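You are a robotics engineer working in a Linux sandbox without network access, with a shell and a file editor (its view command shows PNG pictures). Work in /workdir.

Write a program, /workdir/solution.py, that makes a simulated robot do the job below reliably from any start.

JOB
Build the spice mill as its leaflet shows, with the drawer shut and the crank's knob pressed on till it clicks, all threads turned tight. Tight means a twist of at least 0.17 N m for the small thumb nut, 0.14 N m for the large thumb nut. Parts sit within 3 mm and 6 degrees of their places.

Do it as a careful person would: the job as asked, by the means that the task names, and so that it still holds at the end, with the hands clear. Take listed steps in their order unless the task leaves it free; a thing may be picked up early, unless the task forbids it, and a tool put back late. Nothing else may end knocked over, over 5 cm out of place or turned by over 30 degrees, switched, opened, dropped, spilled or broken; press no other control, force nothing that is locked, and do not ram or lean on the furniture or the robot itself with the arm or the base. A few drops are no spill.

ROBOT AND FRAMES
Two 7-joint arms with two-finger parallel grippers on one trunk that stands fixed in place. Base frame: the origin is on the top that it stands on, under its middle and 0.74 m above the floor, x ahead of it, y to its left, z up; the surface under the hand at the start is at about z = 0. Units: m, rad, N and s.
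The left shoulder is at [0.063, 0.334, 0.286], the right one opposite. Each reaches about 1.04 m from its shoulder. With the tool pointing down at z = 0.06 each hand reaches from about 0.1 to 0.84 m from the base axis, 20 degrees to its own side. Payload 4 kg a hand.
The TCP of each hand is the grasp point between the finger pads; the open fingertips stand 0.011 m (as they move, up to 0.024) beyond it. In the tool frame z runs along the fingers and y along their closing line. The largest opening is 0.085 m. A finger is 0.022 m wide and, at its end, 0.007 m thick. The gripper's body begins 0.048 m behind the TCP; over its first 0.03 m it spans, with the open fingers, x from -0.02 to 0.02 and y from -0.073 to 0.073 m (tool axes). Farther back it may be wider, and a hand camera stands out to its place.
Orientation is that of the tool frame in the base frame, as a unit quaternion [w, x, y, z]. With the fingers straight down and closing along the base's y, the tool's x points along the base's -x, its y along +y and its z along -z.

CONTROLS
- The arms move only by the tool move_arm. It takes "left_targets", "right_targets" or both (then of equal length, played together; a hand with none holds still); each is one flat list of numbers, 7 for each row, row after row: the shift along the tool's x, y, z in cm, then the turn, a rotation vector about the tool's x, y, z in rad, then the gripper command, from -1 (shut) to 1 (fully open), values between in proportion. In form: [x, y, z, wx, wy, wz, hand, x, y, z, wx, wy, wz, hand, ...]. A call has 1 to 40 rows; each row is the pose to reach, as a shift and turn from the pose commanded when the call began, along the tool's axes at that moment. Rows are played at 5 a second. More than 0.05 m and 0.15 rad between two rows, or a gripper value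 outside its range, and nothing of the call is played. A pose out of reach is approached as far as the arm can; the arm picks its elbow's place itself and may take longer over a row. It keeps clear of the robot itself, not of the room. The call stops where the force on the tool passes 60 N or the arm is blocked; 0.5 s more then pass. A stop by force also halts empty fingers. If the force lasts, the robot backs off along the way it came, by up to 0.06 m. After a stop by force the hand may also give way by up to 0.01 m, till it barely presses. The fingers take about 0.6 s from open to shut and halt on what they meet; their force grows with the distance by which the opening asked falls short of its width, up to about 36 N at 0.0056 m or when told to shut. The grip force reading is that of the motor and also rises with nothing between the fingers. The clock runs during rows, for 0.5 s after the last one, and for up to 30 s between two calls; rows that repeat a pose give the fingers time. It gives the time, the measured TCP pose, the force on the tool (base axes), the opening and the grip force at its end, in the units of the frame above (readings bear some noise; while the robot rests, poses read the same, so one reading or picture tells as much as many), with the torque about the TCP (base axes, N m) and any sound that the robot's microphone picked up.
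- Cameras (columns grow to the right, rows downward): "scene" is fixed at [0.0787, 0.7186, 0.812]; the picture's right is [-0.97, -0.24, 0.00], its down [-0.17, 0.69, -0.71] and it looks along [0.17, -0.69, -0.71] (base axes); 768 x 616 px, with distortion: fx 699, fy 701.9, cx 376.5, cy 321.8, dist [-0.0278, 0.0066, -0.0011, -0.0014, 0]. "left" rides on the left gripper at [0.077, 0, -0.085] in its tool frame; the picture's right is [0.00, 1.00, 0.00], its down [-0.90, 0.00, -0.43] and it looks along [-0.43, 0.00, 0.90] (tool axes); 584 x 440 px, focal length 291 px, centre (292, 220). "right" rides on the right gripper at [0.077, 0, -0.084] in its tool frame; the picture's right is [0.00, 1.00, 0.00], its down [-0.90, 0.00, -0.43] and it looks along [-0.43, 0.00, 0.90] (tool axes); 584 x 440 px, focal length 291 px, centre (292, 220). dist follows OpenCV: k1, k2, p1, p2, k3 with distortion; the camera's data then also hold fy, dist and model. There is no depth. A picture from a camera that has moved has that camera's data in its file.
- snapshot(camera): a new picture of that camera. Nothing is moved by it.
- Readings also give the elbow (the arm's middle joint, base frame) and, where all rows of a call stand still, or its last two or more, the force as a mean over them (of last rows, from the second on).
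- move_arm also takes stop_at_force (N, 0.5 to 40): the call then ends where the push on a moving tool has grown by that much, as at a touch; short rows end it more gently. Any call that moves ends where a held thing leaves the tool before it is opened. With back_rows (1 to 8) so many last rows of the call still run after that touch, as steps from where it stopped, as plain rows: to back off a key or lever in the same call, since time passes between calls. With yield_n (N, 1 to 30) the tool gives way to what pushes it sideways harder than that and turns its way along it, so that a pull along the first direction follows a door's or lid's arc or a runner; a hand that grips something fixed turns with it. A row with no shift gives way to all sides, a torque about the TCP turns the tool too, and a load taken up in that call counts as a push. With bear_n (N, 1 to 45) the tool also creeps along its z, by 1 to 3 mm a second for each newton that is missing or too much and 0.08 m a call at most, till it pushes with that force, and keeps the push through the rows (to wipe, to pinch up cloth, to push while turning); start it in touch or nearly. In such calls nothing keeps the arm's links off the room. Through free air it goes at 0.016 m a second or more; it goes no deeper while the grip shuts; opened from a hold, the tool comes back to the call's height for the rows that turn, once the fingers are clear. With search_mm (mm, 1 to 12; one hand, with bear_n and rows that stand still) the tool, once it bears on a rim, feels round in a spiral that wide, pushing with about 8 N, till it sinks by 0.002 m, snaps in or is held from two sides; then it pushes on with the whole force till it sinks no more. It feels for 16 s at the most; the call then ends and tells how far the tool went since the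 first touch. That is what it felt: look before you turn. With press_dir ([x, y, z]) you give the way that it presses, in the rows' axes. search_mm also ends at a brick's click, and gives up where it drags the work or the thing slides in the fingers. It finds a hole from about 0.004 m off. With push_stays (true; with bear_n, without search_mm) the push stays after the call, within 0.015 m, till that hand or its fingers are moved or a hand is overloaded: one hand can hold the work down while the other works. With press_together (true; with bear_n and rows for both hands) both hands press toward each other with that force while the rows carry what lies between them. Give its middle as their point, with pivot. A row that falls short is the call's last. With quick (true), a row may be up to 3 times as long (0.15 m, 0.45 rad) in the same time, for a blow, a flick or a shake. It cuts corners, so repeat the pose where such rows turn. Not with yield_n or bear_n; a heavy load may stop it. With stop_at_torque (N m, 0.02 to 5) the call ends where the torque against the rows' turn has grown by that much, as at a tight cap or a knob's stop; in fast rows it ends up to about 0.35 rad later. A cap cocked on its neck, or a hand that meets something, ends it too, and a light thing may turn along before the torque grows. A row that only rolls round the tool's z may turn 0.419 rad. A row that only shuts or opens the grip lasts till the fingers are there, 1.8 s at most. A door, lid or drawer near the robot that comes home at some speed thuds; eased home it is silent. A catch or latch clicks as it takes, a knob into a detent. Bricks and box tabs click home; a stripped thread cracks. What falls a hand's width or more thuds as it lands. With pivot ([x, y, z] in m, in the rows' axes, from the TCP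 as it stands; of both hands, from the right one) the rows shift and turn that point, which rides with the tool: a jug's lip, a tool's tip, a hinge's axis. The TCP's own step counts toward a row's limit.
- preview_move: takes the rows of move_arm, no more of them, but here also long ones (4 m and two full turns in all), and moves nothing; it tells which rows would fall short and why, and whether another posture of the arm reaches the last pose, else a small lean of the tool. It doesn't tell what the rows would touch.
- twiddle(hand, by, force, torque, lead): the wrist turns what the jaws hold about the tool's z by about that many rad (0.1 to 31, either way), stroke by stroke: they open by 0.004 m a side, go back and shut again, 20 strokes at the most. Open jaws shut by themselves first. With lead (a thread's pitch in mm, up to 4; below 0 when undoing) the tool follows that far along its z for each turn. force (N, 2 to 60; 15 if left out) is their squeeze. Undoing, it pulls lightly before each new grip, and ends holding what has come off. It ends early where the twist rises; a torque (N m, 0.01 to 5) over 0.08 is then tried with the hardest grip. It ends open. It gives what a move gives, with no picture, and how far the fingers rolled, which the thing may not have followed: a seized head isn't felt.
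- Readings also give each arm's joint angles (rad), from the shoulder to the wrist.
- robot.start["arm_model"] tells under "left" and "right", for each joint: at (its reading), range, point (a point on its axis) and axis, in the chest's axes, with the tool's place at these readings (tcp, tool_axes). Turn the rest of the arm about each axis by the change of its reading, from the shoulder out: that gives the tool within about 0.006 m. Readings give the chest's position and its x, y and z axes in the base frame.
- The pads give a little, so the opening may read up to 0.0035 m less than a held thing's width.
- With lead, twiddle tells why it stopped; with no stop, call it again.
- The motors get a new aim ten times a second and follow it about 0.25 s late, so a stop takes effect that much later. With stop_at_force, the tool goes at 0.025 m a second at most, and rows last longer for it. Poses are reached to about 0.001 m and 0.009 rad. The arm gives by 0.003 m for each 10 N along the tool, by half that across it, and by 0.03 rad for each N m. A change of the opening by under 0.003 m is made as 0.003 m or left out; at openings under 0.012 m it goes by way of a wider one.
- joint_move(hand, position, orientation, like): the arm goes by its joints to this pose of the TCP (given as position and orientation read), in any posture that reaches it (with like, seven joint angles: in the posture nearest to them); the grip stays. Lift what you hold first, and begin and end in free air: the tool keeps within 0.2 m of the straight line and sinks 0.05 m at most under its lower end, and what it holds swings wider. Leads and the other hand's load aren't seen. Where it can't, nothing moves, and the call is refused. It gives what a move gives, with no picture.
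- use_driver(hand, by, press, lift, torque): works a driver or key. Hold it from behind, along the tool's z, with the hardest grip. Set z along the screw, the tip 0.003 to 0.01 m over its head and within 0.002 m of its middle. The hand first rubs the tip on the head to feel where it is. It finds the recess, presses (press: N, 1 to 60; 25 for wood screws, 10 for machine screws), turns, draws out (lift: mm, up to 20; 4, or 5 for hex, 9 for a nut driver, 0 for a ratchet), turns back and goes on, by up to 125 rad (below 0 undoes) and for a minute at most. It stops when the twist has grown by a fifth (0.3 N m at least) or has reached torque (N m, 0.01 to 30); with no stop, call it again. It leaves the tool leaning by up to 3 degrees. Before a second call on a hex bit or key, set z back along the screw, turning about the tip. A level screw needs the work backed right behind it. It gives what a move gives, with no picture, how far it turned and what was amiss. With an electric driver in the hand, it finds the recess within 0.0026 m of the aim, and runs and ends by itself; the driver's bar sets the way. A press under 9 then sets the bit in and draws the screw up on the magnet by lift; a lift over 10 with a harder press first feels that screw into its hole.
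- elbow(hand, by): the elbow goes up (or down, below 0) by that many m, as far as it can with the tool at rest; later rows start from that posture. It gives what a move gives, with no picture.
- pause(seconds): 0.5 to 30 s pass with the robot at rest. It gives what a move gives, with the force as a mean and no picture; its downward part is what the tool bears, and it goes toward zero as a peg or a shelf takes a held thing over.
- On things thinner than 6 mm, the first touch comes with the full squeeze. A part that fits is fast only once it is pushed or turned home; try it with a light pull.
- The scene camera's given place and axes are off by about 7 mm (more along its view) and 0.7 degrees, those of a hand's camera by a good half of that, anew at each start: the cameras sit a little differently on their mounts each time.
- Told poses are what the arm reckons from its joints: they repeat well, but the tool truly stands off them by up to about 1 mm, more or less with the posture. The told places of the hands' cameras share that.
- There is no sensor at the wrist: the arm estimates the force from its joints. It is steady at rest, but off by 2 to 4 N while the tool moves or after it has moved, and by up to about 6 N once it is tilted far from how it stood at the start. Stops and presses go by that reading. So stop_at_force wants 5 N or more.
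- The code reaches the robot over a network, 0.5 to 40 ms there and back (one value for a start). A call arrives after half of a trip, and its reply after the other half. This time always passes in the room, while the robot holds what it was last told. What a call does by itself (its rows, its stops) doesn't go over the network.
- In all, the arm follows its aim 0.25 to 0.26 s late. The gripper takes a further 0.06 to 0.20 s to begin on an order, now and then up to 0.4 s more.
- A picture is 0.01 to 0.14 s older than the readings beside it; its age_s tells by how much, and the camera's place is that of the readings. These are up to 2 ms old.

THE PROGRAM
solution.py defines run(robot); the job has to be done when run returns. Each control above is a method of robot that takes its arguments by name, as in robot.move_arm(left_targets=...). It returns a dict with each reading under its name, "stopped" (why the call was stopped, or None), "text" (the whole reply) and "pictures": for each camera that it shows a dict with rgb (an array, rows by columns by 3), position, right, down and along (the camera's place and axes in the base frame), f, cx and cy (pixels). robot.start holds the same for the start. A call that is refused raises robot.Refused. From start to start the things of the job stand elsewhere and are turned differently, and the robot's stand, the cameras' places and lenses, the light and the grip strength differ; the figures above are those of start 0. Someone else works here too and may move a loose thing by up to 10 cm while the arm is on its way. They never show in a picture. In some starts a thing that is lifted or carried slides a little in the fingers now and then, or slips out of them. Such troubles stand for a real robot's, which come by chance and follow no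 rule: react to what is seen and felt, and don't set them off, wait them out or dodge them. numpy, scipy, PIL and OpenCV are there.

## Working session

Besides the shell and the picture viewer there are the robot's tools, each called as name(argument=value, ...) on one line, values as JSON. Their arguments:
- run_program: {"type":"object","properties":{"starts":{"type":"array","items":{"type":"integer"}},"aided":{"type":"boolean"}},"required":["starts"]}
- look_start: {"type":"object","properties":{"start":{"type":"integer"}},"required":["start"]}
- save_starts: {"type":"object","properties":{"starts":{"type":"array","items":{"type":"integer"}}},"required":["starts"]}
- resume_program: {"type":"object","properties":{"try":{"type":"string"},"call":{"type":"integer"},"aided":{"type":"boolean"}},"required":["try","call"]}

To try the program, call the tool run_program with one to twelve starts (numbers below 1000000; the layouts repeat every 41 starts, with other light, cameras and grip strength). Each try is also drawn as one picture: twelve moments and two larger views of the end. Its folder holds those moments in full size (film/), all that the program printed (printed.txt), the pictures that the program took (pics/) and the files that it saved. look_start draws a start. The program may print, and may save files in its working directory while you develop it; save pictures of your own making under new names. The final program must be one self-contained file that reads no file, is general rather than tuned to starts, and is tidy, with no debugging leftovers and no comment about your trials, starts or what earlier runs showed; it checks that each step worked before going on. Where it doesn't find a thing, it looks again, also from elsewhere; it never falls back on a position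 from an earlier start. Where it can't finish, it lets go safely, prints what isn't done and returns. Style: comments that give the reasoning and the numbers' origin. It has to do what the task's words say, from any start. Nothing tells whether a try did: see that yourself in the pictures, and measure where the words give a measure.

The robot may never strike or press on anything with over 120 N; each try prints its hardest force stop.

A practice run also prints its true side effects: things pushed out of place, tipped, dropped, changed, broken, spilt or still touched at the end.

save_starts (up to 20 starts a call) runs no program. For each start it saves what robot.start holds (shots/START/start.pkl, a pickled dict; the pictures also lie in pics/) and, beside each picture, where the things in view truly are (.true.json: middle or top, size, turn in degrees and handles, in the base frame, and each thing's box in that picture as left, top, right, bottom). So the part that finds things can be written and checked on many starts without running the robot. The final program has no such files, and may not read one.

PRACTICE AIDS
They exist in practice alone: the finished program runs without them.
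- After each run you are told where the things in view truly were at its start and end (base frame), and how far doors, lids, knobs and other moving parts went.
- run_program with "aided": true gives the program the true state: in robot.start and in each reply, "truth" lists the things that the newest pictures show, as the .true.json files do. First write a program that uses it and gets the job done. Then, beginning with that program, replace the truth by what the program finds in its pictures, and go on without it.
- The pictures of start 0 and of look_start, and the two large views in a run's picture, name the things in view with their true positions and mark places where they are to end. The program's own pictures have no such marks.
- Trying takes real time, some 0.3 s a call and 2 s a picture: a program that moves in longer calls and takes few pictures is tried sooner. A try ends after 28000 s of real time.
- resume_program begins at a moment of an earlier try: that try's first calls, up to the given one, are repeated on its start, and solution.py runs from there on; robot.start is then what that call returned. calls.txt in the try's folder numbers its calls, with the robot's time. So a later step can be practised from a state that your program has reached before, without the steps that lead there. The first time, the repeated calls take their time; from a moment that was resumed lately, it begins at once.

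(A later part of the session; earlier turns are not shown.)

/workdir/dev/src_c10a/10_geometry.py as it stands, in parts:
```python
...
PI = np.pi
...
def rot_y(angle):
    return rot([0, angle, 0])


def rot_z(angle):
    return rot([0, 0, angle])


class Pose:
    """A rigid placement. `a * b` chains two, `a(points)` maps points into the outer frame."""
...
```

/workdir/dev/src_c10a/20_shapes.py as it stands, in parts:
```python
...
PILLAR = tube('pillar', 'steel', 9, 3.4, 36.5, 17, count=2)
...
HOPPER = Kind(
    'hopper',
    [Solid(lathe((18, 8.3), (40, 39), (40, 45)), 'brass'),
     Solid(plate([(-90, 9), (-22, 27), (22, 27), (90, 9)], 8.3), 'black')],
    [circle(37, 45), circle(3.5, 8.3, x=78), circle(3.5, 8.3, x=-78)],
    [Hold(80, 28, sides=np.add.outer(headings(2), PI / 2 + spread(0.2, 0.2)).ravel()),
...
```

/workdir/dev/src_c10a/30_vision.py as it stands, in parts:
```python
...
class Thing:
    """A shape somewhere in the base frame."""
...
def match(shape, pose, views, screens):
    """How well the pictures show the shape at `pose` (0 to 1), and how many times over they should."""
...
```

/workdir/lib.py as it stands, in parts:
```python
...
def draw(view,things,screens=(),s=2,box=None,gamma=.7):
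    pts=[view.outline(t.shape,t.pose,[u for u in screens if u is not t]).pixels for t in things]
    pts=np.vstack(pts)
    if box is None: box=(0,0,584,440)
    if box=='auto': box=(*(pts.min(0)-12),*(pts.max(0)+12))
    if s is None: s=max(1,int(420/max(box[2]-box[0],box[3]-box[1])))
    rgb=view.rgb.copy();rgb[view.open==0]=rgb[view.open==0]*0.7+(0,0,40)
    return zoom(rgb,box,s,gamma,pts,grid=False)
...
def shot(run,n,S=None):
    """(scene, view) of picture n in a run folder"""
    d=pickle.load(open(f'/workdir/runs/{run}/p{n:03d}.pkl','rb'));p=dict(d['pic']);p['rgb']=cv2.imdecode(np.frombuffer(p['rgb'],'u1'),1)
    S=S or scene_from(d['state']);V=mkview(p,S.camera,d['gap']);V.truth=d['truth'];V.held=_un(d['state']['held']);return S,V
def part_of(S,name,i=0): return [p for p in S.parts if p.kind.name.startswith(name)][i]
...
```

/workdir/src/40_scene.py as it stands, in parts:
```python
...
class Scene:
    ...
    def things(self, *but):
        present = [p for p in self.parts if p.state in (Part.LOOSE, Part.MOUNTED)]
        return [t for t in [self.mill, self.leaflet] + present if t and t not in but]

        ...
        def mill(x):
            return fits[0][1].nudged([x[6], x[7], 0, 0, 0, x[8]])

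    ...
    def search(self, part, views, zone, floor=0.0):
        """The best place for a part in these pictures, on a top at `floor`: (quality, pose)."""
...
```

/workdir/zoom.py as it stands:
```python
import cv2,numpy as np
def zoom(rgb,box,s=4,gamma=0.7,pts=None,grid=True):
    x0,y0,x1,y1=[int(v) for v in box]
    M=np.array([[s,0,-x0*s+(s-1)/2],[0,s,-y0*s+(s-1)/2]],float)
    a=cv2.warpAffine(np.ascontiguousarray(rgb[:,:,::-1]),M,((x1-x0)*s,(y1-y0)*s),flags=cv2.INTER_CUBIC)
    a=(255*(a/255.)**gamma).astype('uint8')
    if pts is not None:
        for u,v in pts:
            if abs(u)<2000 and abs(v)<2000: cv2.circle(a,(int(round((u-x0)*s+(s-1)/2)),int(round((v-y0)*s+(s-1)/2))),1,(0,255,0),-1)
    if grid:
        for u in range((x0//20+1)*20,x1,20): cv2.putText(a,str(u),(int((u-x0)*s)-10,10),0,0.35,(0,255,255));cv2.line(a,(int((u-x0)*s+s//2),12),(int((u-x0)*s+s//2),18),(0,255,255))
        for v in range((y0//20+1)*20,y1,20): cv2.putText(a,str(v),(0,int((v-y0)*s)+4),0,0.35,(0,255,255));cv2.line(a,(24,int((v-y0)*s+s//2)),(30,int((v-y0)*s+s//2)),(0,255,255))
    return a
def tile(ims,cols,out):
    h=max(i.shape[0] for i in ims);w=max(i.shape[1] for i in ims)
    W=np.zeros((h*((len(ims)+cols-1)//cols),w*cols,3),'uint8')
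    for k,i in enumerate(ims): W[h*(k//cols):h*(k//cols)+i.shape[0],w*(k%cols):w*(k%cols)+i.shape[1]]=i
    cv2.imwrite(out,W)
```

```bash
cd /workdir && sed -n 100,251p src/20_shapes.py; cat src/45_seats.py
```

```text
    def __init__(self, name, solids, rims, holds, count=1, turns=0, reversible=False,
                 tilts=(0,), waist=None):
        super().__init__(solids, rims)
        self.name, self.holds, self.count, self.turns = name, holds, count, turns
        self.reversible, self.tilts = reversible, tilts
        self.waist = waist and Hold(waist[1], 1.5, (0, 0, waist[0]), rough=bool(turns))

    def resting(self, tilt):
        """Its pose on a level top, with its middle over the origin."""
        R = rot_y(tilt)
        return Pose(-np.r_[(R @ self.middle)[:2], (self.points @ R[2]).min()], R)


def tube(name, finish, radius, bore, height, floor, count=1):
    return Kind(name, [Solid(lathe((radius, 0), (radius, height)), finish)],
                [circle(bore, height), circle(bore, 0)], [Hold(2 * radius, floor)], count,
                reversible=True, tilts=(0, PI / 2), waist=(0.7 * height, 2 * radius))


def thumb_nut(name, radius, boss, bore, count):
    return Kind(name, [Solid(lathe((radius, 4.2), (radius, 14)), 'brass'),
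                       Solid(lathe((boss, 0), (boss, 4.2)), 'brass')],
                [circle(bore, 14), circle(bore, 0)], [Hold(2 * radius, 3.5)], count,
                tilts=(0, PI / 2, PI), waist=(9, 2 * radius))


LOWER_BURR = tube('lower burr', 'steel', 22.5, 4.4, 14, 1.5)
BUSH = tube('copper bush', 'copper', 9, 4.4, 10, 1.5)
PILLAR = tube('pillar', 'steel', 9, 3.4, 36.5, 17, count=2)
RING = tube('burr ring', 'green', 29, 24, 36, 17)
WASHER = tube('washer', 'red', 11, 3.4, 8, 1.5, count=2)
COLLAR = tube('collar', 'steel', 13, 4.4, 8, 1.5)
SMALL_NUT = thumb_nut('small thumb nut', 11.7, 7.5, 3.3, 2)
LARGE_NUT = thumb_nut('large thumb nut', 16.7, 9.5, 4.3, 1)
# Fallen over, the upper burr rests on its disc and its square, 10 degrees past level.
UPPER_BURR = Kind(
    'upper burr',
    [Solid(lathe((22.5, 0), (22.5, 16)), 'steel'), Solid(lathe((10, 16), (10, 85)), 'steel'),
     Solid(box((-7, 7), (-7, 7), (85, 102)), 'steel')],
    [circle(4.4, 102), square(7, 102)],
    [Hold(14, 86.5, sides=headings(4)), Hold(20, 64, rough=True)],
    turns=4, tilts=(0, np.radians(100)), waist=(55, 20))
# The hopper can swing about the jaws' closing line, so that line has to run along its bridge.
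HOPPER = Kind(
    'hopper',
    [Solid(lathe((18, 8.3), (40, 39), (40, 45)), 'brass'),
     Solid(plate([(-90, 9), (-22, 27), (22, 27), (90, 9)], 8.3), 'black')],
    [circle(37, 45), circle(3.5, 8.3, x=78), circle(3.5, 8.3, x=-78)],
    [Hold(80, 28, sides=np.add.outer(headings(2), PI / 2 + spread(0.2, 0.2)).ravel()),
     Hold(80, 28, rough=True)], turns=2)
LID = Kind(
    'lid',
    [Solid(lathe((42, 5.5), (42, 10)), 'wood'), Solid(lathe((17, 10), (17, 22)), 'wood'),
     Solid(lathe((35, 0), (35, 5.5)), 'wood')],
    [circle(10.8, 22)], [Hold(34, 11.5)])
CRANK = Kind(
    'crank',
    [Solid(plate([(-12.8, 7), (-5, 13.5), (3, 13.5), (89.7, 7.9), (94, 3.8)], 7.7), 'black'),
     Solid(lathe((13.5, 7.7), (13.5, 15.6)), 'black'),
     Solid(lathe((3.7, 7.7), (3.7, 26.5), (2.7, 27.5), x=85), 'steel')],
    [square(7.5, 15.6)], [Hold(27, 1.5, sides=headings(2)), Hold(27, 9.2, cost=0.8)], turns=1)
# The drawer's x runs from its knob to its back, so that in the mill it has the mill's yaw. It is
# held across its width, or by its front above the knob, which lets the tool lean sideways.
DRAWER = Kind(
    'drawer',
    [Solid(box((-24, 46), (-27.5, 27.5), (0, 34)), 'wood'),
     Solid(box((-30, -24), (-27.7, 27.7), (0, 38.5)), 'wood'),
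     Solid(lathe((8, -46), (8, -37))[:, [2, 0, 1]] + 21 * MM * UP, 'brass')],
    [rectangle((-24, 42.4), (-23.9, 23.9), 34)],
    [Hold(55.4, 18, (-22, 0, 0), headings(2)),
     Hold(6, 30, (-27, 0, 0), headings(2) + PI / 2, spare=4, cost=0.5),
     Hold(3.6, 23, (44.2, 0, 0), headings(2) + PI / 2, spare=5, rough=True)]
    + [Hold(3.6, 23, (5, y, 0), headings(2), spare=5, rough=True) for y in (-25.7, 25.7)],
    turns=1)
DRAWER_KNOB = Shape(DRAWER.solids[2:])     # all that shows of it when it is shut
KNOB = Kind(
    'knob', [Solid(lathe((8.9, 0), (12.8, 12.6), (12.6, 28.6), (8.7, 34)), 'walnut')],
    [circle(3.8, 0)], [Hold(25.6, 14)], tilts=(PI / 2, 0, PI), waist=(20.5, 25.6))

# Large and distinct parts come first: they are found first and can't be taken for small ones.
KINDS = [HOPPER, DRAWER, LID, RING, CRANK, UPPER_BURR, LOWER_BURR, LARGE_NUT, KNOB, WASHER,
         SMALL_NUT, BUSH, PILLAR, COLLAR]

# The mill's frame lies on the table under the centre rod; its drawer opens toward -x.
STUD_Y, ROD_TOP, STUD_TOP, DECK = 78 * MM, 202.7 * MM, 129.6 * MM, 66 * MM
MILL = Shape(
    [Solid(bevelled_box((-43.8, 43.8), (-93.8, 93.8), (54.3, 66.3)), 'walnut'),
     Solid(bevelled_box((-49.7, 49.7), (-111.7, 111.7), (0, 12.5)), 'walnut'),
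     Solid(box((-40, 40), (-90, 90), (12.5, 54.3)), 'walnut'),
     Solid(lathe((4, 66.3), (4, 201.5), (3, 202.7)))]
    + [Solid(lathe((3, 66.3), (3, 128.5), (2, 129.6), y=y)) for y in (-78, 78)])
# An A3 card that leans back by 30 degrees behind the mill; its frame is under its lower edge.
LEAFLET = Shape([Solid(np.vstack([box((0, 1), (-210, 210), [3]),
                                  box((149, 150), (-210, 210), [261])]), 'paper')])
# The edge of the kitchen counter's top, which runs along the table's right side.
COUNTER_EDGE = Shape([Solid(box((-200, 250), (-1, 0), (130, 170)))])

# The light side faces of the wide open pads, in the tool frame: a mark for the hand camera.
PAD_SIDES = Shape([Solid(box((10.9, 11), ys, (-25.1, 9))) for ys in ((44.3, 49.4), (-49.4, -44.3))])
PAD_HALF = 11 * MM      # half a pad's width


def fingertip(gap):
    """How far the fingertips reach beyond the TCP: they swing on 57 mm links."""
    return 11 * MM + np.sqrt((57.15 * MM) ** 2 - (gap / 2 - 5 * MM) ** 2) - 43.6 * MM


def loft(near, far):
    """Points on a block with two rectangular ends, each (x range, y range, z), 6 mm apart."""
    a, b = (rectangle(*end)[:, None] for end in (near, far))
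    rings = a + (b - a) * np.linspace(0, 1, int(norm(b - a).max() / 0.006) + 2)[:, None]
    share = np.linspace(0, 1, int(norm(a - np.roll(a, 1, 0)).max() / 0.006) + 2)[:, None]
    sides = rings[:, :, None] + (np.roll(rings, 1, 0) - rings)[:, :, None] * share
    ends = sides[0, [0, -1], :, None] * share + sides[2, [0, -1], ::-1, None] * (1 - share)
    return np.vstack([sides.reshape(-1, 3), ends.reshape(-1, 3)])


class Gripper:
    """The hand at one opening, in the tool frame."""

    def __init__(self, gap):
        y, tip = gap / 2 / MM, fingertip(gap) / MM
        pad, wide = (-11, 11), (-19.5, 19.5)
        finger = [loft((pad, (y, y + 7), tip), (pad, (y, y + 7), tip - 38)),
                  loft((pad, (y + 7, y + 12.5), tip - 8), (pad, (y + 7, y + 12.5), tip - 40))]
        links = [loft((wide, (y + 1, y + 13), tip - 38), (wide, (7, 19), -65)),
                 loft(((-16, 16), (y + 10, y + 32), tip - 44), (wide, (30, 64 + y / 4), -62)),
                 loft((wide, (30, 64 + y / 4), -62), (wide, (30, 64 + y / 4), -85))]
        body = [loft(((-15, 15), (-25, 25), -48), ((-15, 15), (-40, 40), -102)),
                loft(((-56, -31), (-16, 16), -83), ((-56, -31), (-16, 16), -125)),    # cable box
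                loft(((80, 95), (-15, 15), -83), ((64, 103), (-15, 15), -102)),       # camera
                loft(((64, 103), (-15, 15), -102), ((38, 78), (-15, 15), -127)),      # its stalk
                loft(((36, 86), (-46, 46), -144), ((36, 86), (-46, 46), -168))]       # vision bar
        body += [circle(radius, -102, n=32) for radius in (23, 31)]
        body += [circle(39, -h, n=32) for h in range(102, 260, 8)]
        body += [circle(55, -h, n=32) for h in range(260, 360, 12)]                   # wrist
        finger, links = ([p * (1, side, 1) for p in pieces for side in (1, -1)]
                         for pieces in (finger, links))
        self.pieces = finger + links
        self.fingers, self.body = np.vstack(finger), np.vstack(links + body)
        self.points = np.vstack([self.fingers, self.body])


@lru_cache(maxsize=None)
def gripper_at(millimetres):
    return Gripper(millimetres * MM)


def gripper(gap):
    return gripper_at(round(gap / MM))



# ---------------------------------------------------------------- the leaflet

class Seat:
    """A part's place, in the mill's frame and in millimetres.

    catches: the heights at which the part, on its way down, can land on a tip or a shoulder.
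    decoy: how much of a `match` is owed to something of the same outline under it.
    """

    short = 0.0         # how far short of the seat the part is let go or comes to rest
    slack = 2.5 * MM    # how far short of it a picture may then show it
    snug = 10 * MM      # a part that stops this near to it is a tight fit, and gets a firm push

    retries = [Pose()]  # the offsets with which a part that stays caught is offered again

    def __init__(self, kind, y, z, catches, x=0, yaw=0.0, decoy=0.0):
        self.kind, self.local, self.decoy = kind, Pose(vec(x, y, z) * MM, rot_z(yaw)), decoy
        self.catches = (vec(*catches) - z) * MM     # as distances from the seat

    def pose(self, scene):
        return scene.mill.pose * self.local

    def way(self, scene):
        """The direction in which the part goes on."""
        return -UP

    def offsets(self, scene, pose):
        """How far a part at `pose` is short of the seat, and how far off the line that leads to it."""
        left = self.pose(scene).p - pose.p
        short = left @ self.way(scene)
        return short, norm(left - short * self.way(scene))

    def goals(self, scene):
        """The poses to which the hand may bring the part down."""
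        return [self.pose(scene).turned(yaw * UP) for yaw in headings(self.kind.turns or 24)]

    def stages(self, goal):
        """The poses of the part at which the hand needs room."""
        return [goal]

    def allows(self, grasp, tool):
        return not grasp.hold.rough

    def hover(self):
        """How far over its goal the part waits, clear of the rod or stud."""
        tip = ROD_TOP - self.local.p[2] if abs(self.local.p[1]) < MM else self.catches.max()
        return tip + 0.012

    def spiral(self, distance):
        """How widely (mm) the hand may feel round with a part that is caught this far off."""
        return 4 if distance > self.catches.max() - 3 * MM else 2


class HopperSeat(Seat):
    """The bridge has to take both studs at once; its holes find them from 1 mm off."""

    retries = [Pose(radius * MM * heading(angle), rot_z(yaw)) for radius, angle, yaw in (
        (0, 0, 0), (1.2, 0, 0), (1.2, 2.1, 0), (1.2, 4.2, 0), (0, 0, 0.014), (0, 0, -0.014),
        *((2, angle, 0) for angle in headings(6) + 0.5), (0, 0, 0.028), (0, 0, -0.028),
        *((3.2, angle, 0) for angle in headings(8)))]

    def spiral(self, distance):
        """Not near the tips: with one stud in and the other not, a push would wedge the bridge."""
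        return 2 * (distance < self.catches.max() - 9 * MM)


class CrankSeat(Seat):
    """The crank's square hole has 0.5 mm and 0.07 rad of play, and no chamfer.

    The burr's square was set straight, but may have been turned since.
    """

    retries = [Pose(MM * heading(2.4 * i), rot_z(yaw)) for i, yaw in enumerate(
        sorted([0, *spread(0.04, 0.04), *spread(PI / 4, 0.07)], key=abs))]

    def spiral(self, distance):
        return 2


class DrawerSeat(Seat):
    """The drawer comes down in front of the mill, is fed in, let go and pushed shut."""

    AHEAD, LIFT = 94 * MM, 3 * MM       # the opening is 6 mm higher than the drawer
    short, slack, snug = 38 * MM, 50 * MM, 0
    retries = [Pose(vec(0, y, z) * MM) for y, z in (    # it has 0.5 mm of play to each side
        (-0.7, 0), (0.7, 0), (0, 3), (-1.5, -1), (1.5, -1), (0, 6))]

    def __init__(self):
        super().__init__(DRAWER, 0, 12.5, (), x=-10)
        self.catches = vec(86, 76) * MM                 # the edge of the mill's foot, and its front

    def way(self, scene):
        return scene.mill.pose.R[:, 0]

    def goals(self, scene):
        return [self.pose(scene) * Pose((-self.AHEAD, 0, self.LIFT))]

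    def stages(self, goal):
        return [goal, goal * Pose((self.AHEAD - self.short, 0, 0))]

    def spiral(self, distance):
        return 3


class NutSeat(Seat):
    """A thumb nut comes to rest on the thread's start and is screwed down from there."""

    FIRST_TURN = 4.8    # rad, made in one grip: enough for the thread to take
    slack, snug = 10 * MM, 0

    def __init__(self, kind, y, z, tip, rests_at, pitch, torque):
        super().__init__(kind, y, z, [tip])
        self.short, self.pitch, self.torque = (rests_at - z) * MM, pitch, torque

    def allows(self, grasp, tool):
        """The wrist turns the nut, so it must stand upright and have that turn in hand."""
        joints = posture(tool)
        return not grasp.hold.rough and abs(lean_of(tool)) < 0.03 and joints is not None and joints[6] > self.FIRST_TURN - 2.9


class KnobSeat(Seat):
    """The knob goes on the crank's pin, wherever the play of its square has left the crank."""

    short, slack, snug = 4 * MM, 8 * MM, 0      # it slides on freely up to its catch
    retries = [Pose(2 * MM * heading(angle)) for angle in headings(4)]

    def __init__(self):
        super().__init__(KNOB, 0, 7.7, [27.5], x=85)

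    def pose(self, scene):
        return scene.crank.pose * self.local

    def hover(self):
        return self.catches.max() + 0.012


# The leaflet's steps in their order. Each thread ends in a small ledge, 12.7 mm under its tip.
SEATS = [
    DrawerSeat(),
    Seat(LOWER_BURR, 0, 66.3, [202.7, 190]),
    Seat(BUSH, 0, 80.3, [202.7, 190]),
    Seat(UPPER_BURR, 0, 81, [202.7, 190, 104.7]),
    Seat(PILLAR, -78, 66.3, [129.6, 116.9]),
    Seat(PILLAR, 78, 66.3, [129.6, 116.9]),
    Seat(RING, 0, 66.3, [97, 80.3]),
    HopperSeat(HOPPER, 0, 102.5, [129.6, 116.9], yaw=PI / 2),
    Seat(WASHER, -78, 110.6, [129.6, 116.9]),
    Seat(WASHER, 78, 110.6, [129.6, 116.9]),
    NutSeat(SMALL_NUT, -78, 118.5, tip=129.6, rests_at=124.5, pitch=1.0, torque=0.17),
    NutSeat(SMALL_NUT, 78, 118.5, tip=129.6, rests_at=124.5, pitch=1.0, torque=0.17),
    Seat(LID, 0, 142, [183, 166, 147.5]),
    CrankSeat(CRANK, 0, 166, [183], yaw=-PI / 2),
    Seat(COLLAR, 0, 183, [202.7, 190], decoy=0.12),
    NutSeat(LARGE_NUT, 0, 191.5, tip=202.7, rests_at=199.6, pitch=1.25, torque=0.14),
    KnobSeat()]
```

```bash
cd /workdir && cat > t57.py <<'E'
import re,glob
for f in sorted(glob.glob('runs/0[23]*/log.txt')):
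    if f<'runs/027': continue
    L=open(f).read().split('\n')
    for i,l in enumerate(L):
        if l.startswith('MOVE hopper seat'):
            j=next((k for k in range(i+1,len(L)) if L[k].startswith(('MOVE','====','MISHAP'))),len(L))
            seg=L[i:j]
            t=[re.search(r'err \[[^,]*, [^,]*, ([^\]]*)\]',x).group(1) for x in seg if 'TOUCH' in x]
            g=[re.search(r' g([\d.]+) ',x).group(1) for x in seg if 'stop_at_force\': 7' in x]
            m=re.search(r'to \[.*\] yaw (\S+) lean (\S+)',l)
            ta=[x[22:] for x in seg if x.startswith('take_aim')]
            if g: print(f[5:-8].replace('_start','/'),m.group(1),m.group(2),g[0],len(t),' '.join(t[:5]),ta[0] if ta else '','FAIL' if 'caught' in L[j] else '')
E
python t57.py
```

```text
027/1 2.941 0.650 78.4 1 15.9 .0, 0.0] slid [0.4, -0.3, -0.9] turn [-0.004, 0.003, 0.003]  
027/19 -3.140 0.650 79.9 0  .0, 0.0] slid [-0.6, 0.2, -0.9] turn [0.006, 0.002, -0.011]  
027/2 2.939 0.650 78.3 0  .0, 0.0] slid [0.4, -0.2, -0.9] turn [0.0, 0.003, 0.0]  
027/3 2.943 0.650 78.4 1 15.8 .0, 0.0] slid [0.2, -0.1, -1.0] turn [-0.0, 0.0, 0.002]  
027/39 -0.199 0.650 78.4 1 15.7 .0, 0.0] slid [-0.4, -0.0, -0.6] turn [-0.002, -0.001, 0.006]  
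027/4 3.141 -0.650 80.0 0  .1, -0.9] slid [-1.2, -0.1, -1.4] turn [0.001, -0.004, -0.005]  
027/6 -3.141 0.650 80.0 1 15.5 0.4, 0.1] slid [0.3, -0.2, -0.9] turn [-0.003, -0.005, 0.004]  
029/10 2.941 -0.650 78.4 1 15.0 0] slid [0.9, 0.1, -0.9] turn [-0.002, -0.004, -0.0]  
029/11 -2.942 0.650 78.5 11 26.7 28.4 28.4 28.5 28.1 0] slid [0.4, 0.2, 0.5] turn [-0.002, -0.001, 0.0]  
029/12 2.942 0.650 78.5 0  0] slid [0.0, -0.0, 0.4] turn [0.001, 0.004, 0.002]  
029/13 -3.141 0.650 79.9 1 15.0 0] slid [0.3, 0.1, -0.3] turn [-0.002, -0.0, -0.002]  
029/14 -0.199 0.650 78.5 0  0] slid [0.4, -0.1, -0.7] turn [0.004, -0.002, -0.003]  
029/15 -3.140 -0.450 79.5 0  0] slid [-0.2, -0.1, 0.0] turn [0.0, -0.001, -0.005]  
029/18 2.940 0.650 78.4 0  0] slid [-0.8, 0.3, 0.0] turn [-0.001, 0.004, -0.001]  
029/19 -3.140 0.650 79.9 3 24.2 14.3 0.4 0] slid [-0.2, -0.0, -0.2] turn [0.002, 0.002, -0.004]  
029/8 3.141 0.650 80.0 1 14.6 0] slid [-0.9, 0.1, -0.5] turn [0.003, 0.006, -0.0]  
029/9 2.942 0.650 78.5 1 25.4 0] slid [0.0, -0.3, -0.7] turn [-0.006, -0.002, 0.003]  
030/20 2.940 0.650 78.4 1 15.5 0] slid [0.5, 0.1, -0.8] turn [-0.001, 0.002, -0.001]  
030/21 2.941 0.650 78.3 1 15.5 0] slid [-0.1, 0.4, 0.0] turn [0.003, 0.006, -0.0]  
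030/23 2.942 0.650 78.4 1 14.5 0] slid [-0.1, -0.2, -1.1] turn [-0.003, 0.003, -0.003]  
030/24 2.941 0.650 78.3 0  0] slid [-0.5, 0.4, -0.7] turn [-0.001, -0.001, 0.004]  
030/25 2.941 0.650 78.4 0  0] slid [0.1, -0.0, -6.8] turn [-0.003, 0.002, -0.003]  
030/26 -3.142 -0.650 79.6 4 27.1 27.3 27.3 15.4 0] slid [0.7, -0.3, 0.2] turn [-0.004, 0.002, 0.001]  
030/27 2.943 -0.650 78.4 1 14.8 0] slid [-0.8, 0.0, -1.0] turn [-0.0, 0.002, 0.001]  
030/28 2.943 -0.650 78.4 0  0] slid [-0.1, 0.1, 0.2] turn [0.001, -0.001, -0.003]  
030/29 -2.942 -0.650 78.4 1 14.9 0] slid [0.3, -0.1, -0.2] turn [0.001, 0.002, 0.005]  
030/30 -0.201 0.650 78.5 2 17.3 2.5 0] slid [0.4, -0.1, -0.8] turn [0.005, 0.001, -0.002]  
030/31 2.942 0.650 78.3 1 26.3 0] slid [-0.0, 0.2, 0.6] turn [0.003, 0.004, -0.001]  
030/32 2.942 -0.650 78.4 1 15.1 0] slid [-0.2, 0.0, -0.6] turn [-0.003, -0.002, 0.004]  
031/16 3.140 -0.650 79.9 1 15.1 0] slid [0.8, -0.0, -0.2] turn [-0.002, -0.01, 0.006]  
031/22 2.942 0.650 78.5 1 15.3 0] slid [-0.6, -0.1, -0.9] turn [-0.005, 0.004, -0.001]  
031/27 -3.140 -0.650 79.9 2 27.5 16.1 0] slid [-0.5, 0.0, 0.3] turn [-0.003, 0.003, 0.001]  
031/31 2.941 0.650 78.3 1 14.8 0] slid [-0.5, 0.1, -0.2] turn [-0.002, 0.005, -0.002]  
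031/33 2.940 -0.650 78.5 0  0] slid [0.2, 0.3, 0.0] turn [0.003, -0.002, 0.002]  
031/34 2.942 -0.650 78.5 1 12.6 0] slid [-0.1, 0.2, 0.2] turn [-0.001, -0.001, -0.004]  
031/35 2.942 -0.650 78.4 0  0] slid [0.2, 0.1, -1.2] turn [-0.001, -0.001, 0.0]  
031/36 -2.943 0.650 78.4 1 14.5 0] slid [0.1, -0.1, 0.1] turn [-0.002, -0.004, 0.001]  
031/37 3.141 0.650 80.0 1 14.6 0] slid [0.5, -0.2, 0.6] turn [-0.004, -0.004, 0.002]  
031/38 2.940 -0.650 78.4 1 17.0 0] slid [-0.9, 0.0, -0.6] turn [-0.003, 0.002, 0.003]  
031/5 2.940 0.650 78.4 1 14.6 0] slid [0.2, -0.1, -0.2] turn [-0.003, -0.001, 0.005]  
031/7 3.140 -0.650 79.6 23 31.0 31.5 31.5 31.3 31.5 0] slid [1.1, 0.0, 0.4] turn [-0.002, -0.003, -0.004]  FAIL
031/7 3.140 -0.450 79.6 23 27.8 28.4 28.3 28.4 28.4 0] slid [-0.4, 0.0, 0.0] turn [-0.001, -0.004, -0.006]  FAIL
031/7 2.940 -0.650 78.4 2 25.9 15.5 0] slid [-0.3, -0.0, -0.6] turn [-0.005, -0.0, 0.002]  
```

```bash
cd /workdir && export OMP_NUM_THREADS=1 OPENBLAS_NUM_THREADS=1 && cat > t58.py <<'E'
from lib import *
run='031_start7'
ims=[]
for n in (245,253,308,312,319,372,376,392,399,408):
    S,V=shot(run,n)
    t=[t for t in V.truth if t['name']=='hopper'] if V.truth else []
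    h=part_of(S,'hopper')
    pose=V.tool*V.held if V.held else h.pose
    print(n,t and {k:t[0][k] for k in t[0] if k not in('box','name','size')},pose(HOPPER.middle)*1e3,np.degrees(pose.yaw), 'mill',S.mill.pose.p*1e3)
    if n in (245,253,312,319,392,399): ims.append(draw(V,[Thing(HOPPER,pose)],s=1))
tile(ims,2,'v/a.png')
E
python t58.py
```

```text
245 {'centre': [0.463, -0.055, 0.023], 'yaw': -113.0, 'tilt': 0, 'foot_top_z': [0.0, 0.045]} [462.23  -56.502  22.5  ] 66.59640223599412 mill [ 394.774 -307.244    0.   ]
253 {'centre': [0.396, -0.307, 0.234], 'yaw': 87.0, 'tilt': 2, 'foot_top_z': [0.21, 0.258]} [ 394.188 -307.21   236.906] -90.03117037985565 mill [ 394.774 -307.244    0.   ]
308 {'centre': [0.459, -0.054, 0.023], 'yaw': -117.0, 'tilt': 0, 'foot_top_z': [0.0, 0.045]} [462.23  -56.502  22.5  ] 66.59640223599412 mill [ 394.774 -307.244    0.   ]
312 {'centre': [0.459, -0.054, 0.023], 'yaw': -117.0, 'tilt': 0, 'foot_top_z': [0.0, 0.045]} [460.003 -54.292  22.5  ] 66.67627319319817 mill [ 394.774 -307.244    0.   ]
319 {'centre': [0.393, -0.308, 0.236], 'yaw': -94.0, 'tilt': 0, 'foot_top_z': [0.213, 0.259]} [ 394.694 -308.109  236.78 ] 89.41606575012922 mill [ 394.774 -307.244    0.   ]
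372 {'centre': [0.458, -0.053, 0.023], 'yaw': -117.0, 'tilt': 0, 'foot_top_z': [0.0, 0.045]} [460.003 -54.292  22.5  ] 66.67627319319817 mill [ 394.774 -307.244    0.   ]
376 {'centre': [0.458, -0.053, 0.023], 'yaw': -117.0, 'tilt': 0, 'foot_top_z': [0.0, 0.045]} [459.096 -55.638  22.5  ] 66.67188699256526 mill [ 394.774 -307.244    0.   ]
392 {'centre': [0.455, -0.151, 0.023], 'yaw': -165.0, 'tilt': 0, 'foot_top_z': [0.0, 0.045]} [ 455.291 -152.159   22.5  ] 15.161649595241695 mill [ 394.774 -307.244    0.   ]
399 {'centre': [0.394, -0.307, 0.237], 'yaw': 89.0, 'tilt': 0, 'foot_top_z': [0.215, 0.26]} [ 394.365 -307.4    237.691] -90.47980855097238 mill [ 394.774 -307.244    0.   ]
408 {'centre': [0.395, -0.307, 0.125], 'yaw': 90.0, 'tilt': 0, 'foot_top_z': [0.103, 0.148]} [ 394.682 -307.371  124.486] -90.05531885040219 mill [ 394.774 -307.244    0.   ]
```

View /workdir/v/a.png

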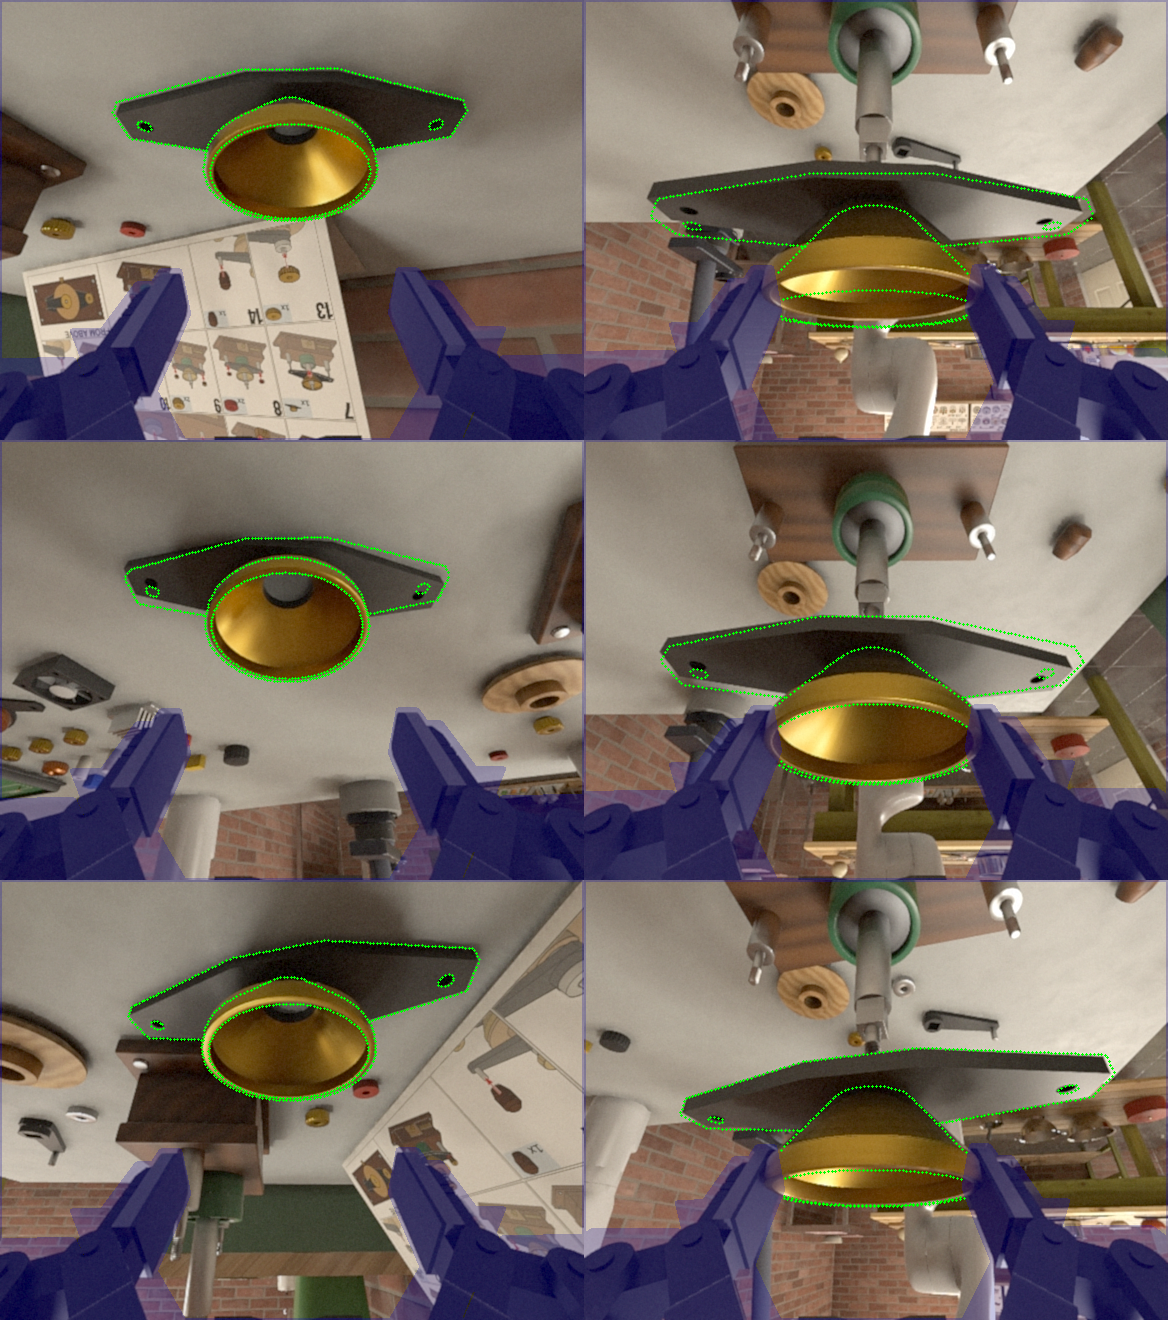

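```bash
cd /workdir && for s in 16 37 31; do echo == $s; grep -A16 -E "MISHAP Mishap: the jaws" runs/031_start$s/log.txt | grep -E "^(MISHAP|MOVE|refit|HUNT|search.*floor 0.000)" | cut -c1-150; done; echo; grep -E "^(MISHAP|MOVE|HUNT|LAY|refit|search.*floor 0.000)" runs/031_start38/log.txt | grep -E "pillar|MISHAP" | cut -c1-130
```

```text
== 16
MISHAP Mishap: the jaws did not close on the part as they should
HUNT washer [311.0, 169.7, 0.0] yaw 0.000 up [0.0, 0.0, 1.0]
search washer floor 0.000 q 0.91 [359.1, 104.6, 0.0] yaw -0.000 up [0.0, 0.0, 1.0] 
MOVE washer seat cost 0.66 hold 22.0 from [359.8, 102.1, 27.7] yaw -1.309 lean 0.250 to [394.0, -287.2, 138.3] yaw -1.572 lean 0.250
MISHAP Mishap: the jaws did not close on the part as they should
HUNT collar [246.2, -239.8, 0.0] yaw -0.024 up [0.0, 0.0, 1.0]
search collar floor 0.000 q 0.68 [243.6, -255.0, 0.0] yaw -0.010 up [0.0, 0.0, 1.0] 
MOVE collar seat cost 0.95 hold 26.0 from [247.2, -258.5, 27.9] yaw 2.356 lean -0.450 to [397.7, -210.2, 210.9] yaw 2.365 lean -0.450
== 37
MISHAP Mishap: the jaws did not close on the part as they should
HUNT collar [174.3, 91.8, 0.0] yaw 0.065 up [0.0, 0.0, 1.0]
search collar floor 0.000 q 0.65 [138.4, 87.5, 0.0] yaw 0.006 up [0.0, 0.0, 1.0] 
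MOVE collar seat cost 0.31 hold 26.0 from [138.4, 87.5, 25.5] yaw 2.618 lean 0.000 to [345.2, -56.8, 208.5] yaw 2.611 lean 0.000
== 31
MISHAP Mishap: the jaws did not close on the part as they should
MOVE copper bush seat cost 1.20 hold 18.0 from [231.5, 141.7, 28.3] yaw -0.262 lean 0.450 to [350.1, -58.9, 108.6] yaw -0.441 lean 0.450
refit copper bush q 0.00 moved None None 
HUNT copper bush [226.5, 143.0, 0.0] yaw 1.489 up [0.0, 0.0, 1.0]
search copper bush floor 0.000 q 0.78 [205.3, 95.2, 0.0] yaw -0.005 up [0.0, 0.0, 1.0] 

search pillar floor 0.000 q 0.72 [110.6, -807.4, 0.0] yaw 0.023 up [0.0, 0.0, 1.0] 
search pillar floor 0.000 q 0.60 [283.5, -528.7, 0.0] yaw -0.013 up [0.0, 0.0, 1.0] 
MOVE pillar ASIDE cost 0.25 hold 18.0 from [285.7, -527.4, 43.4] yaw 0.524 lean 0.250 to [257.2, -665.2, 43.4] yaw 0.524 lean 0.25
refit pillar q 0.68 moved [0.5, -0.8, 0.0] 0.001 
refit pillar q 0.75 moved [-0.7, 0.5, 0.0] 0.015 
MISHAP Slip: stopped in row 10 (right hand): the held thing left the tool; the commanded pose is now the measured one
MISHAP Slip: stopped in row 5 (right hand): the held thing left the tool; the commanded pose is now the measured one
LAY pillar 1.57
MOVE pillar ASIDE cost 1.91 hold 18.0 from [120.0, -798.0, 41.9] yaw -2.356 lean -0.800 to [514.9, -630.1, 26.6] yaw -1.571 lean 0
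refit pillar q 0.80 moved [0.6, -0.7, 0.0] 0.05 
refit pillar q 0.59 moved [-4.7, 1.0, 0.0] 0.005 
HUNT pillar [510.2, -587.2, 9.0] yaw -1.566 up [0.005, -1.0, 0.0]
search pillar floor 0.000 q 0.58 [509.2, -588.2, 9.0] yaw -1.485 up [0.086, -0.996, 0.0] 
LAY pillar 1.57
MOVE pillar ASIDE cost 1.83 hold 18.0 from [244.8, -675.4, 41.9] yaw 0.785 lean -0.800 to [506.7, -326.0, 26.6] yaw 1.047 lean 0.7
refit pillar q 0.69 moved [0.8, 0.1, 0.0] 0.001 
refit pillar q 0.60 moved [2.4, -2.8, 0.0] 0.073 
HUNT pillar [488.2, -365.1, 9.0] yaw 1.120 up [0.436, 0.9, 0.0]
search pillar floor 0.000 q 0.81 [640.8, -285.9, 9.0] yaw -2.680 up [-0.895, -0.446, 0.0] (3.3s)
MOVE pillar seat cost 1.16 hold 18.0 from [512.2, -623.5, 26.4] yaw -1.485 lean 0.800 to [377.4, -584.5, 101.7] yaw -0.002 lean -0
refit pillar q 0.66 moved [0.9, 0.2, 0.0] 0.07 
MOVE pillar ASIDE cost 7.30 hold 40.7 from [624.5, -288.5, 26.0] yaw 1.569 lean 0.250 to [259.7, -643.7, 26.0] yaw 0.522 lean 0.25
refit pillar q 0.41 moved [7.1, 8.4, 0.0] 0.062 
MISHAP Mishap: the jaws did not close on the part as they should
MOVE pillar ASIDE cost 7.52 hold 36.5 from [623.1, -271.0, 27.0] yaw -1.049 lean -0.450 to [239.3, -655.5, 27.0] yaw 0.522 lean -0
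refit pillar q 0.19 moved [6.6, -2.6, 0.0] 0.057 
HUNT pillar [647.9, -277.5, 9.0] yaw -2.617 up [-0.866, -0.5, 0.0]
search pillar floor 0.000 q 0.51 [484.5, -362.3, 9.0] yaw 1.076 up [0.475, 0.88, 0.0] 
search pillar floor 0.000 q 0.51 [486.0, -362.6, 9.0] yaw 1.112 up [0.443, 0.897, 0.0] (4.1s)
search pillar floor 0.000 q 0.50 [486.3, -363.0, 9.0] yaw 1.098 up [0.456, 0.89, 0.0] (10.9s)
MOVE pillar seat cost 1.37 hold 18.0 from [501.4, -333.5, 27.6] yaw 1.098 lean 0.650 to [390.3, -410.5, 99.4] yaw -1.311 lean -0.9
refit pillar q 0.51 moved [2.5, -1.9, 0.0] 0.083 
MISHAP Slip: stopped in row 4 (right hand): the held thing left the tool; the commanded pose is now the measured one
MISHAP Slip: stopped in row 4 (right hand): the held thing left the tool; the commanded pose is now the measured one
MISHAP Slip: stopped in row 12 (right hand): the held thing left the tool; the commanded pose is now the measured one
MISHAP Slip: stopped in row 1 (right hand): the held thing left the tool; the commanded pose is now the measured one
```

```bash
cd /workdir && export OMP_NUM_THREADS=1 OPENBLAS_NUM_THREADS=1 && grep -B8 "search pillar floor 0.000 q 0.81" runs/031_start38/log.txt | grep PIC; cat > t59.py <<'E'
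from lib import *
import re
run='031_start38'
L=open(f'runs/{run}/log.txt').read().split('\n')
i=[k for k,l in enumerate(L) if 'search pillar floor 0.000 q 0.81' in l][0]
ns=[int(l.split()[0]) for l in L[i-8:i] if 'PIC' in l]+[245]
ims=[]
for n in ns:
    S,V=shot(run,n)
    pose=Pose((.6408,-.2859,.009),rot_z(-2.68)@rot_y(PI/2))
    print(n,[(t['name'],t['centre']) for t in V.truth if 'pillar' in t['name']], S.mill.pose.p, S.leaflet.pose.p, match(PILLAR,pose,[V],S.things()))
    ims.append(draw(V,[Thing(PILLAR,pose),S.leaflet],s=1))
tile(ims,2,'v/a.png')
E
python t59.py
```

```text
  222 PIC
  225 PIC
222 [('pillar', [0.51, -0.607, 0.009]), ('pillar', [0.494, -0.347, 0.009])] [ 0.395 -0.506  0.   ] [ 0.579 -0.517  0.   ] (np.float64(0.6963479850518884), np.float64(0.3))
225 [('pillar', [0.51, -0.607, 0.009]), ('pillar', [0.494, -0.347, 0.009])] [ 0.395 -0.506  0.   ] [ 0.579 -0.517  0.   ] (np.float64(0.8015199477944976), np.float64(0.3050847457627119))
245 [('pillar', [0.395, -0.585, 0.084]), ('pillar', [0.494, -0.347, 0.009])] [ 0.395 -0.506  0.   ] [ 0.579 -0.517  0.   ] (0.0, 0.0)
```

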